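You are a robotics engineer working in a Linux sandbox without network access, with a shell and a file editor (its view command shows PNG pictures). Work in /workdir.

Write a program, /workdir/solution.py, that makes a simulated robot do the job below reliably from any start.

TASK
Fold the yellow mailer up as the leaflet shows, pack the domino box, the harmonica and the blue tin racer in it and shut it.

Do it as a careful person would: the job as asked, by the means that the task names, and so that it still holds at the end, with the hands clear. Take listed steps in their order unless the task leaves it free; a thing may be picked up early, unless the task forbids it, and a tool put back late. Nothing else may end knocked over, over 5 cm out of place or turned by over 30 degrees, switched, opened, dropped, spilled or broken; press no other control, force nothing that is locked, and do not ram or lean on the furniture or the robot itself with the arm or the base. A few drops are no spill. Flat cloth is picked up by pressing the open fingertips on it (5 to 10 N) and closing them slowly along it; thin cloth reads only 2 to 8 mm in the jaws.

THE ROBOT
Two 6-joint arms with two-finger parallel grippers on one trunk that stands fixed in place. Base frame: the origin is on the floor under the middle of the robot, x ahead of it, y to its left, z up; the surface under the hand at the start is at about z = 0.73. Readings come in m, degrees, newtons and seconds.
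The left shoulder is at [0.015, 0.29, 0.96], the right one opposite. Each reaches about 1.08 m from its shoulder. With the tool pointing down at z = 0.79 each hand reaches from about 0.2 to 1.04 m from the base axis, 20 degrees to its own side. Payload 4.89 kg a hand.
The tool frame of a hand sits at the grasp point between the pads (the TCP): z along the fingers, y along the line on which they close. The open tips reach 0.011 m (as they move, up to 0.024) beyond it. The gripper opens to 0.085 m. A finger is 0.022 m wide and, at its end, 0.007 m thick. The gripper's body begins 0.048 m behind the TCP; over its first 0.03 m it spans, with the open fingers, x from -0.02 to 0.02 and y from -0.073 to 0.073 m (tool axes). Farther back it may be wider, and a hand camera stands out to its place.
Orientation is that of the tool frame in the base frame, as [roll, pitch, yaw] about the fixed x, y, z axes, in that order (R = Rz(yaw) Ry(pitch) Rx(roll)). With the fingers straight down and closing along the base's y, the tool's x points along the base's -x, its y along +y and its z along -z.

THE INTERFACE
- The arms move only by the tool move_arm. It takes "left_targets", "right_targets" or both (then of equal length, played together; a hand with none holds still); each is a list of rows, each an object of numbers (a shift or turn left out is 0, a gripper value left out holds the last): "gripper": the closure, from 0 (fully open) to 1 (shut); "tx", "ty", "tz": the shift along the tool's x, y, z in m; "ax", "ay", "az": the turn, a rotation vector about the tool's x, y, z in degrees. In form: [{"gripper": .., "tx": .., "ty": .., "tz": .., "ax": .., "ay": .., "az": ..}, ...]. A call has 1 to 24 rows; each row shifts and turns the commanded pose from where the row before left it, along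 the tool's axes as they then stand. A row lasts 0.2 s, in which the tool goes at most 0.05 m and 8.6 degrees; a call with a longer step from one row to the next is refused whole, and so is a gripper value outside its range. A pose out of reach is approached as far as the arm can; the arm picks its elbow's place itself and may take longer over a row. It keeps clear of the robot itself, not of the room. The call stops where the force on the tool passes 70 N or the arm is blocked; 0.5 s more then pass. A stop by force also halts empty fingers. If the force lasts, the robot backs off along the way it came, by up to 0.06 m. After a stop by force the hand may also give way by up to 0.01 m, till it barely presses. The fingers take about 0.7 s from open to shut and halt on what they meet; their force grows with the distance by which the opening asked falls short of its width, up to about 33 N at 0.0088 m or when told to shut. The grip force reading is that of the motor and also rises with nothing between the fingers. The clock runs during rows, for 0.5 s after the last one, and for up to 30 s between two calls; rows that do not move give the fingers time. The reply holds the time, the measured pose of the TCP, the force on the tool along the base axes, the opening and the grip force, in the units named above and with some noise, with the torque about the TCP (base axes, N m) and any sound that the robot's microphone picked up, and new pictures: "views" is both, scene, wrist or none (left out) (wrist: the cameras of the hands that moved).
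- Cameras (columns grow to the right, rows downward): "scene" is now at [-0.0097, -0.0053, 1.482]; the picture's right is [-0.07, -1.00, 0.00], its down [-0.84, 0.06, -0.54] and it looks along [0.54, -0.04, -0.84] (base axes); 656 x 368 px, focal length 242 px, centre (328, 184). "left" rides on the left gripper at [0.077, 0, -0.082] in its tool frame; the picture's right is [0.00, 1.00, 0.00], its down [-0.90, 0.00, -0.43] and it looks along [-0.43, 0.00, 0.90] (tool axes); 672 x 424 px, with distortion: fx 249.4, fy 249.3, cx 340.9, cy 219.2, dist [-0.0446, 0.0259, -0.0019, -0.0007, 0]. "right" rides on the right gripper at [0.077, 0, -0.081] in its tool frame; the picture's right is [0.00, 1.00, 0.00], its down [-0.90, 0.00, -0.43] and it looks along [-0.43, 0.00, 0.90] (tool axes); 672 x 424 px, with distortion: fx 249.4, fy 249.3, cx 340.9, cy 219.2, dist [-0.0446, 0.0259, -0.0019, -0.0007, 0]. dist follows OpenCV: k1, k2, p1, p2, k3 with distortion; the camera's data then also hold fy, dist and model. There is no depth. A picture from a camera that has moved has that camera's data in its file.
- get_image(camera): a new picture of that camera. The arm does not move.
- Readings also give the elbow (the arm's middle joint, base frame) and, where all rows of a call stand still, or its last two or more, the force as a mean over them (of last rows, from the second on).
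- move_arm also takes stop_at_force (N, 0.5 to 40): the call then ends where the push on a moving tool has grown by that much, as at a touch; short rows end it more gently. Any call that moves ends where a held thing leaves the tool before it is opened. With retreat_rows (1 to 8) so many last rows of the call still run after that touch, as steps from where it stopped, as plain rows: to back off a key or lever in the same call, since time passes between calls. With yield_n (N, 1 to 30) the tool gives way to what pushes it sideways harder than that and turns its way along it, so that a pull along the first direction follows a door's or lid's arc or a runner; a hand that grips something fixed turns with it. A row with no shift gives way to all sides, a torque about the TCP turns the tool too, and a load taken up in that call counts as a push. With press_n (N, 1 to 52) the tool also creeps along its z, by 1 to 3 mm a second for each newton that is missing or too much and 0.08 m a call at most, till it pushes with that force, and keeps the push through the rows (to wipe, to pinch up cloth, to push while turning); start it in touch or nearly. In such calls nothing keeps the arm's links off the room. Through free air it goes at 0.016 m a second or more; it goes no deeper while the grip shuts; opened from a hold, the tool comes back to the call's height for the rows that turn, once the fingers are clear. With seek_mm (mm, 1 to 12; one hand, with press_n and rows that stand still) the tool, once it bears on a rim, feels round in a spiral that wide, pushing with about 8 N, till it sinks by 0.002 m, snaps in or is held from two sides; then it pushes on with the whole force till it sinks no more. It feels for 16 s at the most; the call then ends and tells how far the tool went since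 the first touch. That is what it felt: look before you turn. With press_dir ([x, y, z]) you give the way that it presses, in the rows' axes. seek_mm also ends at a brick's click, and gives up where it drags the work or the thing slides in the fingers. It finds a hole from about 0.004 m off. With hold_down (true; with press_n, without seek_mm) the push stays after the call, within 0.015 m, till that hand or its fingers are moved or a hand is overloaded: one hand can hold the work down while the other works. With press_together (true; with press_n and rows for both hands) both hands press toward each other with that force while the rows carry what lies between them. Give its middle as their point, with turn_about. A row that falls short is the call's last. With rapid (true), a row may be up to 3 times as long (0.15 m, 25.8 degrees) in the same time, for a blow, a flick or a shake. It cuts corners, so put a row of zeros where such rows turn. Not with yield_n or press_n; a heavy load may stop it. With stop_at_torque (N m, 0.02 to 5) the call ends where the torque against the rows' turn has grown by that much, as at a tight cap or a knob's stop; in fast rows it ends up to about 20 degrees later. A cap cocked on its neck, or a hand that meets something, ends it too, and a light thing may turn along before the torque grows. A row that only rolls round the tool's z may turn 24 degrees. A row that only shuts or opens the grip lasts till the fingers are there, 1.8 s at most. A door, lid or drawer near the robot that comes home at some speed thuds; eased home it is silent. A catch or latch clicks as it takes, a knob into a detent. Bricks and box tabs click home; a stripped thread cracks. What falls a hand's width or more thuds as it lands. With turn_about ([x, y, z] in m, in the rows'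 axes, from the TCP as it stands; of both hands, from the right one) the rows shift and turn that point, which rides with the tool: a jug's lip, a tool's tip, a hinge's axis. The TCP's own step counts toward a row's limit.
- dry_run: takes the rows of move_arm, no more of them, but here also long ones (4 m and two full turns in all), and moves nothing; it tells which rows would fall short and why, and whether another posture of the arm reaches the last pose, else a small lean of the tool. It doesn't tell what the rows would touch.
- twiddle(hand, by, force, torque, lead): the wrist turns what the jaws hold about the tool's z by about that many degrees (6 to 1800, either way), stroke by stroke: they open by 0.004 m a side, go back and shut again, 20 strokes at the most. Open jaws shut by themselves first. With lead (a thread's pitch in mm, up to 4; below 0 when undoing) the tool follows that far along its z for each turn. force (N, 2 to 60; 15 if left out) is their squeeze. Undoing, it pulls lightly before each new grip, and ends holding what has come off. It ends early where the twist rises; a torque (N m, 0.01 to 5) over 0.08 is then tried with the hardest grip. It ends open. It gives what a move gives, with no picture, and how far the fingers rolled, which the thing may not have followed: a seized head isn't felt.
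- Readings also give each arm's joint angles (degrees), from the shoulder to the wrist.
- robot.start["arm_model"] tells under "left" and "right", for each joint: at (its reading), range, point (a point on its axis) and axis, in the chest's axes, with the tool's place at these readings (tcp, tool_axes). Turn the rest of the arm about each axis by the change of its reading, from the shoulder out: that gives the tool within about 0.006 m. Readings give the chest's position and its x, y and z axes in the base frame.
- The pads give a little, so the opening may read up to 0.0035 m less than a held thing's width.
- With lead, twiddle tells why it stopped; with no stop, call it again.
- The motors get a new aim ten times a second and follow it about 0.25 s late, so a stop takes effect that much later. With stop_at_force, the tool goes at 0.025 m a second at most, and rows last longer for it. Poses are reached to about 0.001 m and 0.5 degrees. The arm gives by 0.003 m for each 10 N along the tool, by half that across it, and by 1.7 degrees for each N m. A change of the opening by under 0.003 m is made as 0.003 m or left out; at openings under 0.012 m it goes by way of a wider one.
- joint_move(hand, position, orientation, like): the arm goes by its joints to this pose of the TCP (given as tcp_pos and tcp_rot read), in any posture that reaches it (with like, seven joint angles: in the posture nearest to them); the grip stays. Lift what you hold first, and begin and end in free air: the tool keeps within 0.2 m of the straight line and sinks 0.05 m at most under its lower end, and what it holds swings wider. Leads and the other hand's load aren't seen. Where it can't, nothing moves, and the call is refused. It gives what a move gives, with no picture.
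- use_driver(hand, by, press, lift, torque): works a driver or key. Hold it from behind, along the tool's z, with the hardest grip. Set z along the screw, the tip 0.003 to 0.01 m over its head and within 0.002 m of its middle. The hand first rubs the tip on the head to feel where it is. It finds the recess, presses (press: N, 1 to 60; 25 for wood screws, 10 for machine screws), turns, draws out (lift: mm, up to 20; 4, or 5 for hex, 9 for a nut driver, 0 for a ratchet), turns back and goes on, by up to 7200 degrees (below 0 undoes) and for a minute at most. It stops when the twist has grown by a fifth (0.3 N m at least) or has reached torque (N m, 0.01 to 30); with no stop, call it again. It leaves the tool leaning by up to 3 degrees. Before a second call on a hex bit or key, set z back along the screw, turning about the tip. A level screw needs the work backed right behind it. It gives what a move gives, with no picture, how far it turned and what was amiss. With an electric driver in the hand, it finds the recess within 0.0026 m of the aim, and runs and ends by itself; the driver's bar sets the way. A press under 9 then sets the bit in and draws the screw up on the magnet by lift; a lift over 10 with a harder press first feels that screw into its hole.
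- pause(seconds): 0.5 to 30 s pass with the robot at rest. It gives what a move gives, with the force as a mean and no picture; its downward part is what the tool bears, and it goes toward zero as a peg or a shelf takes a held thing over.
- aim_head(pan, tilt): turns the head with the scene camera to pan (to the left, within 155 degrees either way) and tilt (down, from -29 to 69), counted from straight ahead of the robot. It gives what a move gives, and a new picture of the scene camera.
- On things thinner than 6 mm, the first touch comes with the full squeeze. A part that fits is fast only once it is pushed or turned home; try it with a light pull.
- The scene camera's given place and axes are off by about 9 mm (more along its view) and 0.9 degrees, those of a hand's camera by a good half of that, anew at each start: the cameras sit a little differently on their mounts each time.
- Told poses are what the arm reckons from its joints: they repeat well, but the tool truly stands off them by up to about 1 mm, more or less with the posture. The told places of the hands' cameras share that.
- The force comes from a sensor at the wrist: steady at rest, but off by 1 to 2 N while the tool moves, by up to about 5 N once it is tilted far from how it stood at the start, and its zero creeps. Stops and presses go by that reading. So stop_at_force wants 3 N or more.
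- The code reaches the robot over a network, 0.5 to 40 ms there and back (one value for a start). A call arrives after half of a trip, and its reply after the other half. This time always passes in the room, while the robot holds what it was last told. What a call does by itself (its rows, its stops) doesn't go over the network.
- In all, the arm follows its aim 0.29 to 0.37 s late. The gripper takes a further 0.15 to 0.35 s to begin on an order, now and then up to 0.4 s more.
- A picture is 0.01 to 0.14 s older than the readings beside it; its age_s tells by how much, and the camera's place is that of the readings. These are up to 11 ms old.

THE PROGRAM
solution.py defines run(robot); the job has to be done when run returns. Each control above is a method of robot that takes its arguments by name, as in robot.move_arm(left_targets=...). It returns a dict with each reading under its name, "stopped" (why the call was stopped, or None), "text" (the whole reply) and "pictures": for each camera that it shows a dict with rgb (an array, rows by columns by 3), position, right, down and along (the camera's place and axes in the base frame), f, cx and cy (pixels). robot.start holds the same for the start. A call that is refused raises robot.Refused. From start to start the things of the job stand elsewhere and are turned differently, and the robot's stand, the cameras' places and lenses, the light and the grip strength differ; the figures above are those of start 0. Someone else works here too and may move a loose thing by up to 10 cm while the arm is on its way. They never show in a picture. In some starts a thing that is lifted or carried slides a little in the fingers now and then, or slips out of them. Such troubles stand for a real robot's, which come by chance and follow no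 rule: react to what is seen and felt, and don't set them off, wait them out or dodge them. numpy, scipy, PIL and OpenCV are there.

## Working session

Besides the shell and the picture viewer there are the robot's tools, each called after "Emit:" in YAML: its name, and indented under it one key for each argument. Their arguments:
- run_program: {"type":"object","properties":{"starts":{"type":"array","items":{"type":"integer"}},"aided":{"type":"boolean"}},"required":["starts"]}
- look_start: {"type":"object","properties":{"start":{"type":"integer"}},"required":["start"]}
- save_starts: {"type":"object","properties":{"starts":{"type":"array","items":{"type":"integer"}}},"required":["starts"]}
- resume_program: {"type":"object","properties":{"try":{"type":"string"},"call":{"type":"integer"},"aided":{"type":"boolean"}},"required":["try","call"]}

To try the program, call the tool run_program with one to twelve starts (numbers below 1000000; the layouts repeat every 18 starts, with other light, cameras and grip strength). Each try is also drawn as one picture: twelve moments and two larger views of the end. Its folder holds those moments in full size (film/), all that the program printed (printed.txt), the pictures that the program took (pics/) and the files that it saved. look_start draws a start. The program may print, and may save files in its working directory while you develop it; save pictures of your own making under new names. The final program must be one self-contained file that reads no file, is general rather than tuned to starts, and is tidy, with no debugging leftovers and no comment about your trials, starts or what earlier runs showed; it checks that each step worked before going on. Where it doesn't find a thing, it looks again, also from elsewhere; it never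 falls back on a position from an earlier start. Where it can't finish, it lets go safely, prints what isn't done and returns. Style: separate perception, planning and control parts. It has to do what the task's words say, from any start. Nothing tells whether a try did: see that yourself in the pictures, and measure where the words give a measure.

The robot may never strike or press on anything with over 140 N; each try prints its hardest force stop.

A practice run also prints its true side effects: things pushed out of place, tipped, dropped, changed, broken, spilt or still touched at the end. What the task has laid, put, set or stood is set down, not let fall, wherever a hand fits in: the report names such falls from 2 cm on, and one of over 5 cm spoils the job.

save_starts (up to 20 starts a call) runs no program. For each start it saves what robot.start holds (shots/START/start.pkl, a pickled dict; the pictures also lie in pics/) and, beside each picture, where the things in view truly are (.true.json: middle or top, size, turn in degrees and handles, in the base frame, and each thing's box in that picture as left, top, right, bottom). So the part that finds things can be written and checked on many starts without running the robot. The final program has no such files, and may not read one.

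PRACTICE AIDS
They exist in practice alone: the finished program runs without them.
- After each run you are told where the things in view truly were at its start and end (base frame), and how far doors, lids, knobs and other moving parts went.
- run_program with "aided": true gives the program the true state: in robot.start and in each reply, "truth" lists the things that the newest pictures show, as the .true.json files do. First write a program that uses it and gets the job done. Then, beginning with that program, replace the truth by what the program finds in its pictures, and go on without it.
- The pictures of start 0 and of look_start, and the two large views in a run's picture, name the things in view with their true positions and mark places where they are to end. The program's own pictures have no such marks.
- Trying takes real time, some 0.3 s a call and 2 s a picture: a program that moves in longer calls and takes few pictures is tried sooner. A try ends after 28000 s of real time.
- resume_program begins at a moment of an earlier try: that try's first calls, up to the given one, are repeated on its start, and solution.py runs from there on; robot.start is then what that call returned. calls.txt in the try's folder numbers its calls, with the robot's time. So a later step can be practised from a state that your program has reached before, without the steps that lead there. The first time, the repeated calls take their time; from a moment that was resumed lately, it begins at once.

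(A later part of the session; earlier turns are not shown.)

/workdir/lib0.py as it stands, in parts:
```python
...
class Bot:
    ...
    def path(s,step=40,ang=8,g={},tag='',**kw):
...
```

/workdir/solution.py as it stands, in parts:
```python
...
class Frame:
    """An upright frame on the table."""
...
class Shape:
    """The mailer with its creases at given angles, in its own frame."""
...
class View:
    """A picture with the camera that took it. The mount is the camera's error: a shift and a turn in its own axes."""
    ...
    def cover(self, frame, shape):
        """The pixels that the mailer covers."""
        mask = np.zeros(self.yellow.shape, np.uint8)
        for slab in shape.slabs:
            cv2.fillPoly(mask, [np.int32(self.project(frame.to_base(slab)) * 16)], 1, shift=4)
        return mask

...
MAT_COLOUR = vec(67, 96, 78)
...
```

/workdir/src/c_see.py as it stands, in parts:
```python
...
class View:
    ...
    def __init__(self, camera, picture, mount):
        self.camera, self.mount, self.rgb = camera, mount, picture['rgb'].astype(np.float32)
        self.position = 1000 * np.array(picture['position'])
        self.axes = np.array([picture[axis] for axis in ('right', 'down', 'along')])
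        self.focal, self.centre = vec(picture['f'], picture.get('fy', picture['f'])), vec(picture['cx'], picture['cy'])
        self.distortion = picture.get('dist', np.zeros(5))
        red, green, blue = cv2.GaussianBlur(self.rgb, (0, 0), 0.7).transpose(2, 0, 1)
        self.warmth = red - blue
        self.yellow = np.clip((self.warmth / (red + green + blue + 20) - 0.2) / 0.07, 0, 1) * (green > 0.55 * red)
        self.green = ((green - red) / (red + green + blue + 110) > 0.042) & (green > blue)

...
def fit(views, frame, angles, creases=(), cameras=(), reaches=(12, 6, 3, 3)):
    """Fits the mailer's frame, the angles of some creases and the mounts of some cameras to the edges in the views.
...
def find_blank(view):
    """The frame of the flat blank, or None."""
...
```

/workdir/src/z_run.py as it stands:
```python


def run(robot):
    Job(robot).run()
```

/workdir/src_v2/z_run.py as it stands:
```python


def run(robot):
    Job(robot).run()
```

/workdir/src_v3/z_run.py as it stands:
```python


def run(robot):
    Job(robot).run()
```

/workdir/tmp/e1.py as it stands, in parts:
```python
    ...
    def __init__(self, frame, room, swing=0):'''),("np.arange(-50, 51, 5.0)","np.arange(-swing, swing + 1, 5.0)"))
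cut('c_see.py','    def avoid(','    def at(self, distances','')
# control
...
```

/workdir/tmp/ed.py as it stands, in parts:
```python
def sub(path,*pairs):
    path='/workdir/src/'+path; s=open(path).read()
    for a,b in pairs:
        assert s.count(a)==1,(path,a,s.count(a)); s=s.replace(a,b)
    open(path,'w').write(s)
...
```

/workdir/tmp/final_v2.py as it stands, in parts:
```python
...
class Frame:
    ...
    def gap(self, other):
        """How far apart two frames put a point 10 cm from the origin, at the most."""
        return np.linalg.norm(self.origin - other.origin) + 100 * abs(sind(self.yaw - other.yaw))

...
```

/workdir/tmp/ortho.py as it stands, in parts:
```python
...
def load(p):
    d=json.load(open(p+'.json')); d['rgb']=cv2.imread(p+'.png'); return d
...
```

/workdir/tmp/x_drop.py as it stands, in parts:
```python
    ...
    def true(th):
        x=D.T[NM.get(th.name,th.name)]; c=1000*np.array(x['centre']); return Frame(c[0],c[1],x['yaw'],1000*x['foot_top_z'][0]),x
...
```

```bash
cd /workdir && cat > tmp/t61.py <<'E'
import sys,json,glob,pickle,os,numpy as np,cv2
sys.path.insert(0,'.')
from solution import *
def truth(n):
    for c in ('scene','left','right'):
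        for t in json.load(open(f'shots/{n}/pics/000_{c}.true.json'))['things']:
            if t['name']=='yellow mailer': return Frame(t['centre'][0]*1000,t['centre'][1]*1000,t['yaw'])
if __name__=='__main__':
    rows=[]
    for n in sorted(int(os.path.basename(d)) for d in glob.glob('shots/*')):
        s=pickle.load(open(f'shots/{n}/start.pkl','rb')); fr=truth(n)
        if fr is None: continue
        for c,p in s['pictures'].items():
            v=View(c,p,np.zeros(6)); m=cv2.erode(v.cover(fr,Shape({})),np.ones((9,9)))>0
            rgb=cv2.GaussianBlur(v.rgb,(0,0),0.7); m&=(rgb[...,0]>rgb[...,2]+40)
            if m.sum()<200: continue
            px=rgb[m]; w=(px[:,0]-px[:,2])/(px.sum(1)+20)
            rows.append((np.percentile(w,10),n,c,np.median(w),np.median(px,0).round(),(px[:,0]>250).mean(),np.median(v.rgb[v.green],0),v.green.mean(),np.percentile(px,90,axis=0).round()))
    rows.sort(key=lambda r:r[0])
    print(len(rows))
    for r in rows[:22]+rows[-3:]: print('%.3f'%r[0],r[1],r[2],'%.3f'%r[3],r[4],'clip %.2f'%r[5],r[6],'%.2f'%r[7],r[8])
    rows.sort(key=lambda r:r[4].sum())
    print('dark')
    for r in rows[:6]: print('%.3f'%r[0],r[1],r[2],'%.3f'%r[3],r[4],'clip %.2f'%r[5],r[6],'%.2f'%r[7])
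E
python tmp/t61.py
```

```text
345
0.177 211 scene 0.209 [254. 251. 119.] clip 0.87 [100. 135. 105.] 0.06 [255. 255. 136.]
0.211 1030 left 0.257 [253. 240.  97.] clip 0.68 [103. 150. 130.] 0.32 [255. 254. 118.]
0.214 211 left 0.273 [254. 225.  92.] clip 0.70 [ 89. 121.  96.] 0.33 [255. 247. 117.]
0.222 1012 left 0.317 [253. 206.  76.] clip 0.58 [ 87. 117.  95.] 0.30 [255. 244. 114.]
0.223 1070 scene 0.270 [225. 206.  81.] clip 0.00 [ 78. 122. 103.] 0.08 [237. 228. 104.]
0.226 1070 left 0.268 [203. 185.  74.] clip 0.00 [ 68. 106.  88.] 0.32 [210. 199.  91.]
0.229 1012 scene 0.332 [253. 203.  71.] clip 0.66 [ 97. 125. 100.] 0.06 [255. 242. 110.]
0.231 1032 right 0.258 [254. 243.  94.] clip 0.89 [ 88. 130. 110.] 0.22 [255. 254. 104.]
0.233 1009 scene 0.256 [241. 221.  93.] clip 0.00 [ 77. 114.  95.] 0.11 [246. 229. 105.]
0.233 12 scene 0.299 [254. 217.  82.] clip 0.91 [ 94. 124. 102.] 0.09 [255. 242. 108.]
0.238 1009 right 0.267 [255. 236.  92.] clip 0.93 [ 82. 114.  91.] 0.22 [255. 249. 104.]
0.238 211 right 0.286 [251. 215.  86.] clip 0.56 [ 87. 119.  93.] 0.22 [254. 231. 108.]
0.241 1039 scene 0.300 [254. 213.  82.] clip 0.64 [ 95. 135. 113.] 0.10 [255. 239. 105.]
0.243 1012 right 0.289 [215. 181.  73.] clip 0.00 [ 73. 101.  82.] 0.17 [220. 197.  91.]
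0.244 1030 right 0.275 [242. 214.  87.] clip 0.01 [ 80. 121. 106.] 0.20 [247. 223. 101.]
0.244 31 left 0.289 [243. 207.  83.] clip 0.00 [ 93. 131. 105.] 0.37 [247. 221. 102.]
0.245 1039 left 0.288 [221. 190.  75.] clip 0.00 [ 83. 124. 105.] 0.34 [237. 214.  97.]
0.245 1070 right 0.263 [234. 210.  89.] clip 0.00 [ 72. 106.  87.] 0.19 [239. 217.  97.]
0.249 1064 right 0.266 [183. 168.  66.] clip 0.00 [60. 98. 89.] 0.18 [189. 175.  72.]
0.251 31 right 0.300 [242. 202.  79.] clip 0.00 [ 91. 124.  95.] 0.18 [244. 215.  98.]
0.253 8 right 0.282 [254. 226.  87.] clip 0.74 [ 81. 122. 104.] 0.19 [255. 240.  98.]
0.256 1023 right 0.302 [189. 154.  61.] clip 0.00 [56. 80. 71.] 0.22 [192. 156.  66.]
0.356 4 left 0.372 [166. 123.  38.] clip 0.00 [53. 70. 53.] 0.28 [184. 137.  43.]
0.362 1036 left 0.377 [190. 140.  42.] clip 0.00 [66. 85. 63.] 0.36 [202. 149.  47.]
0.363 22 left 0.383 [238. 171.  53.] clip 0.23 [78. 96. 70.] 0.25 [254. 188.  61.]
dark
0.320 1066 left 0.337 [137. 109.  35.] clip 0.00 [45. 66. 54.] 0.29
0.333 1078 left 0.348 [145. 115.  36.] clip 0.00 [51. 72. 57.] 0.21
0.275 1071 left 0.291 [138. 124.  43.] clip 0.00 [41. 69. 58.] 0.39
0.313 24 left 0.327 [150. 124.  40.] clip 0.00 [44. 67. 54.] 0.38
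0.319 1072 left 0.336 [153. 124.  41.] clip 0.00 [53. 77. 63.] 0.36
0.318 26 scene 0.333 [154. 125.  41.] clip 0.00 [48. 71. 57.] 0.09
```

```bash
cd /workdir && cp -r src src_v4 && cat tmp/ed.py && cat > tmp/t62.py <<'E'
import sys,json,glob,pickle,os,numpy as np,cv2
sys.path.insert(0,'.');sys.path.insert(0,'tmp')
from solution import *
from t61 import truth
def meas(v):
    raw=cv2.GaussianBlur(v.rgb,(0,0),0.7)
    g=MAT_COLOUR/np.median(v.rgb[v.green],0)
    r,gr,b=(raw*g).transpose(2,0,1)
    R,G,B=raw.transpose(2,0,1)
    return (R-B)/(R+G+B+20),(r-b)/(r+gr+b+20),(gr-b)/(gr+b+10),R
rows=[]
for n in sorted(int(os.path.basename(d)) for d in glob.glob('shots/*')):
    s=pickle.load(open(f'shots/{n}/start.pkl','rb')); fr=truth(n)
    if fr is None: continue
    for c,p in s['pictures'].items():
        v=View(c,p,np.zeros(6)); cov=v.cover(fr,Shape({})); m=cv2.erode(cov,np.ones((9,9)))>0
        rgb=cv2.GaussianBlur(v.rgb,(0,0),0.7); m&=(rgb[...,0]>rgb[...,2]+40)
        out=cv2.dilate(cov,np.ones((31,31)))==0
        for t in json.load(open(f'shots/{n}/pics/000_{c}.true.json'))['things']:
            if 'box' in t and ('leaflet' in t['name'] or 'domino' in t['name']):
                l,tp,r,b=t['box']; out[max(tp-5,0):b+5,max(l-5,0):r+5]=False
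        o,bal,gb,R=meas(v); cl=R>243
        out&=rgb[...,1]>0.55*rgb[...,0]
        if m.sum()<200: continue
        f=lambda a,k,q: np.percentile(a[k],q) if k.sum()>60 else np.nan
        rows.append((n,c,f(o,m&~cl,10),f(bal,m&~cl,10),f(bal,m&~cl,50),f(bal,m&cl,10),f(gb,m&cl,10),f(o,out,97),f(bal,out,97),f(gb,out&cl,90),f(bal,out&cl,90)))
a=np.array([r[2:] for r in rows])
np.set_printoptions(precision=3,suppress=True)
for k,name in enumerate(['old card p10','bal card p10','bal card p50','bal clipped card p10','gb clipped card p10','old other p97','bal other p97','gb clipped other p90','bal clipped other']):
    print(name,np.isfinite(a[:,k]).sum(),np.nanpercentile(a[:,k],[0,1,5,50,95,99,100]))
E
python tmp/t62.py
```

```text
def sub(path,*pairs):
    path='/workdir/src/'+path; s=open(path).read()
    for a,b in pairs:
        assert s.count(a)==1,(path,a,s.count(a)); s=s.replace(a,b)
    open(path,'w').write(s)
def cut(path,a,b,new):
    path='/workdir/src/'+path; s=open(path).read(); assert s.count(a)==1,(a,s.count(a)); i=s.index(a); k=s.index(b,i) if b else len(s)
    open(path,'w').write(s[:i]+new+s[k:])
old card p10 344 [0.173 0.225 0.266 0.314 0.344 0.35  0.366]
bal card p10 344 [0.141 0.213 0.265 0.312 0.324 0.331 0.336]
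bal card p50 344 [0.223 0.273 0.309 0.328 0.341 0.347 0.353]
bal clipped card p10 85 [0.146 0.182 0.209 0.294 0.314 0.317 0.318]
gb clipped card p10 85 [0.272 0.316 0.333 0.427 0.446 0.455 0.455]
old other p97 345 [0.047 0.087 0.101 0.146 0.219 0.265 0.304]
bal other p97 345 [0.103 0.108 0.115 0.137 0.217 0.265 0.299]
gb clipped other p90 172 [-0.024 -0.019 -0.01   0.014  0.043  0.123  0.185]
bal clipped other 172 [-0.03  -0.023 -0.018  0.009  0.102  0.14   0.153]
```

```bash
cd /workdir && python - <<'E'
s=open('tmp/t62.py').read()
s=s.replace("return (R-B)/(R+G+B+20),(r-b)/(r+gr+b+20),(gr-b)/(gr+b+10),R","return (R-B)/(R+G+B+20),(np.minimum(G,R)-B)/(G+B+20),(np.minimum(gr,r)-b)/(gr+b+20),R")
i=s.index("        rows.append"); k=s.index("a=np.array")
s=s[:i]+"        br=R>200\n        rows.append((n,c,f(o,m,10),f(bal,m,10),f(gb,m,10),f(o,out,90),f(bal,out,90),f(gb,out,90),f(bal,m&br,10),f(bal,out&br,90),f(bal,out&br,97)))\n"+s[k:]
s=s.replace("['old card p10','bal card p10','bal card p50','bal clipped card p10','gb clipped card p10','old other p97','bal other p97','gb clipped other p90','bal clipped other']","['old card','rawgb card','balgb card','old other','rawgb other','balgb other','rawgb bright card','rawgb bright other','p97']")
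open('tmp/t63.py','w').write(s)
E
python tmp/t63.py
```

```text
old card 345 [0.177 0.223 0.246 0.311 0.343 0.35  0.363]
rawgb card 345 [0.285 0.341 0.357 0.418 0.448 0.455 0.458]
balgb card 345 [0.228 0.322 0.363 0.419 0.433 0.438 0.442]
old other 345 [-0.001  0.038  0.05   0.105  0.156  0.173  0.209]
rawgb other 345 [-0.001  0.037  0.057  0.116  0.171  0.185  0.202]
balgb other 345 [0.044 0.054 0.064 0.109 0.156 0.161 0.169]
rawgb bright card 301 [0.285 0.339 0.356 0.423 0.454 0.463 0.467]
rawgb bright other 311 [-0.053 -0.024 -0.007  0.034  0.146  0.186  0.478]
p97 311 [-0.044 -0.016  0.001  0.046  0.174  0.489  0.519]
```

```bash
cd /workdir && python - <<'E'
import sys; sys.path.insert(0,'tmp')
from ed import *
sub('c_see.py',("        self.yellow = np.clip((self.warmth / (red + green + blue + 20) - 0.2) / 0.07, 0, 1) * (green > 0.55 * red)\n",
"        saturation = (np.minimum(red, green) - blue) / (green + blue + 20)\n        self.yellow = np.clip((saturation - 0.23) / 0.08, 0, 1) * (green > 0.55 * red)\n"))
E
cat src/[a-x]_*.py src/z_run.py > tmp/new.py; cp tmp/final_v2.py tmp/old.py
cat > tmp/t64.py <<'E'
import sys,json,glob,pickle,os,numpy as np
sys.path.insert(0,'.');sys.path.insert(0,'tmp')
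import old,new
from t61 import truth
from multiprocessing import Pool
def one(n):
    s=pickle.load(open(f'shots/{n}/start.pkl','rb')); fr=truth(n); out=[]
    for M in (old,new):
        vs=[M.View(c,p,np.zeros(6)) for c,p in s['pictures'].items()]
        sc=[v for v in vs if v.camera=='scene'][0]
        f=M.find_blank(sc)
        if f is None: out+=[np.nan]*4; continue
        share=M.fit([sc],f,{},reaches=(5,3))[2]
        g,_,sh=M.fit(vs,f,{},cameras=M.MOUNT_ERRORS)
        out+=[f.gap(fr),share,g.gap(fr),sh]
    return [n]+out
if __name__=='__main__':
    ns=[n for n in sorted(int(os.path.basename(d)) for d in glob.glob('shots/*')) if truth(n)]
    a=np.array(Pool(os.cpu_count()).map(one,ns))
    np.set_printoptions(precision=2,suppress=True,linewidth=150)
    print(len(a),np.isnan(a).sum(0)); print(np.nanpercentile(a[:,1:],[0,10,50,90,100],axis=0))
    print(a[np.isnan(a).any(1)|(a[:,0]==1030)|(a[:,7]>25)|(a[:,3]>25)])
E
OMP_NUM_THREADS=1 OPENBLAS_NUM_THREADS=1 timeout 550 python tmp/t64.py
```

```text
116 [0 1 1 1 1 0 0 0 0]
[[ 0.92  0.45  0.84  0.74  0.9   0.42  0.6   0.86]
 [ 5.31  0.64  2.04  0.91  5.23  0.66  1.87  0.97]
 [14.71  0.97  3.94  0.99 14.83  0.99  3.75  0.99]
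 [22.81  0.99  7.11  0.99 22.72  1.    6.61  1.  ]
 [34.63  1.    9.45  1.   33.35  1.    9.05  1.  ]]
[[ 211.       nan     nan     nan     nan   20.08    0.96    5.6     0.97]
 [1030.      8.91    0.98    4.22    0.75    8.87    0.99    2.02    0.99]]
```

```bash
cd /workdir && cat > tmp/t65.py <<'E'
import sys,json,glob,os,numpy as np
sys.path.insert(0,'tmp')
import old,new
from PIL import Image
fs=['runs/071_start202/pics/400_right.png','runs/071_start202/pics/425_left.png','runs/071_start205/pics/373_right.png','runs/072_start211/pics/005_scene.png']
rows=[]
for f in fs:
    p=json.load(open(f[:-4]+'.json')); p['rgb']=np.array(Image.open(f).convert('RGB'))
    if 'position' not in p: print(p.keys())
    ims=[p['rgb']]+[np.uint8(np.repeat(M.View('x',p,np.zeros(6)).yellow[...,None],3,2)*255) for M in (old,new)]
    rows.append(np.hstack([np.array(Image.fromarray(i).resize((420,250))) for i in ims]))
Image.fromarray(np.vstack(rows)).save('tmp/a.png')
E
python tmp/t65.py
```

```text
(no output)
```

View /workdir/tmp/a.png

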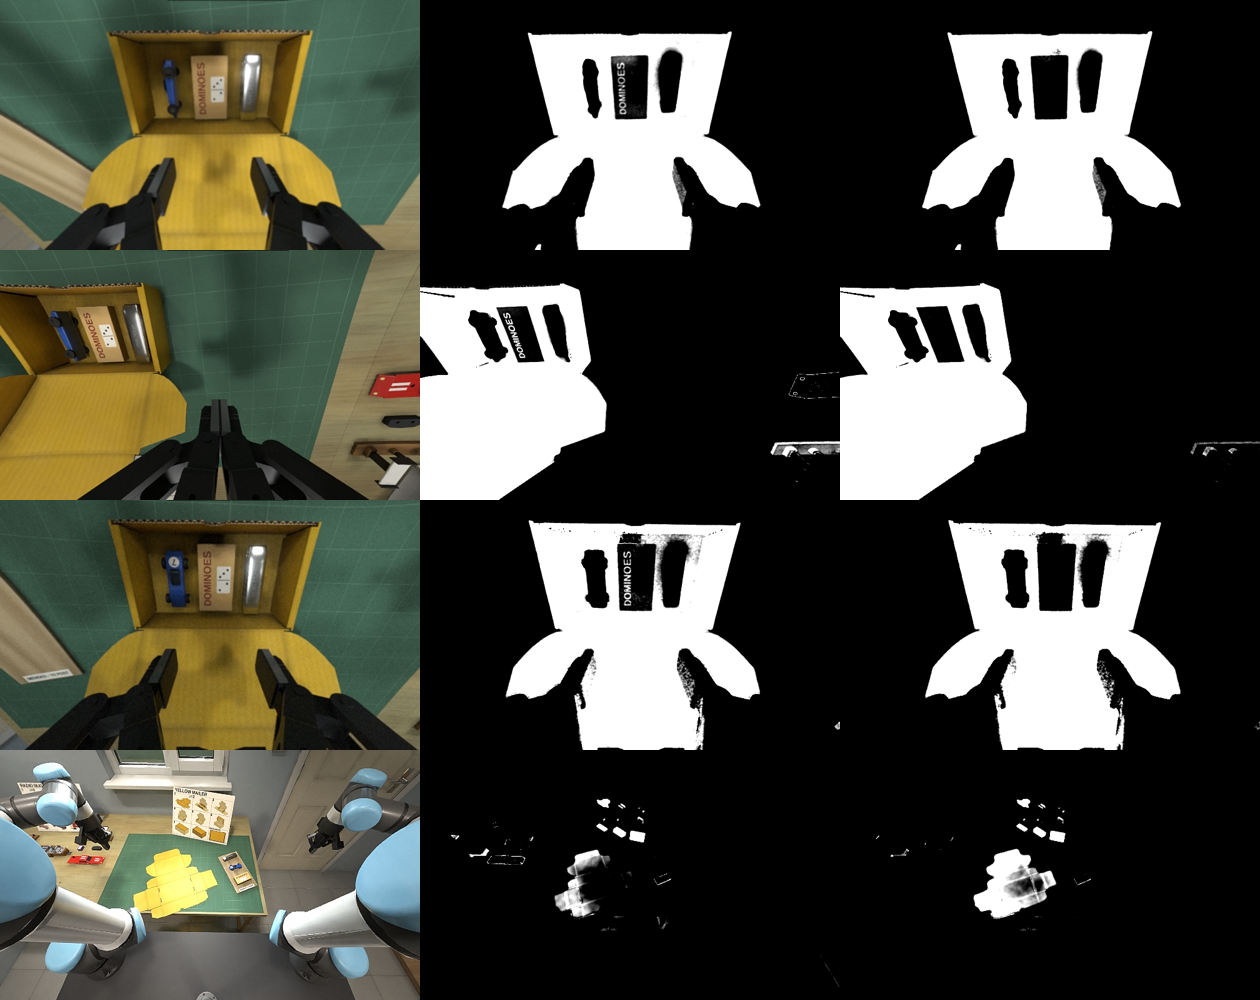

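```bash
cd /workdir && python - <<'E'
import sys; sys.path.insert(0,'tmp')
from ed import *
sub('c_see.py',("        saturation = (np.minimum(red, green) - blue) / (green + blue + 20)\n",
"        overexposed = green > 240\n        saturation = (np.minimum(red, green) - blue) / (green + blue + 10) + 0.1 * overexposed\n"),
("(saturation - 0.23) / 0.08","(saturation - 0.235) / 0.08"))
E
cat src/[a-x]_*.py src/z_run.py > tmp/new.py; OMP_NUM_THREADS=1 OPENBLAS_NUM_THREADS=1 timeout 550 python tmp/t64.py; python tmp/t65.py; cp tmp/new.py solution.py
```

```text
116 [0 1 1 1 1 0 0 0 0]
[[ 0.92  0.45  0.84  0.74  0.92  0.44  0.68  0.87]
 [ 5.31  0.64  2.04  0.91  5.25  0.68  1.93  0.98]
 [14.71  0.97  3.94  0.99 14.85  0.99  3.76  0.99]
 [22.81  0.99  7.11  0.99 22.7   1.    6.81  1.  ]
 [34.63  1.    9.45  1.   33.57  1.    9.    1.  ]]
[[ 211.       nan     nan     nan     nan   19.69    0.99    4.59    0.98]
 [1030.      8.91    0.98    4.22    0.75    8.84    0.99    2.06    0.99]]
```

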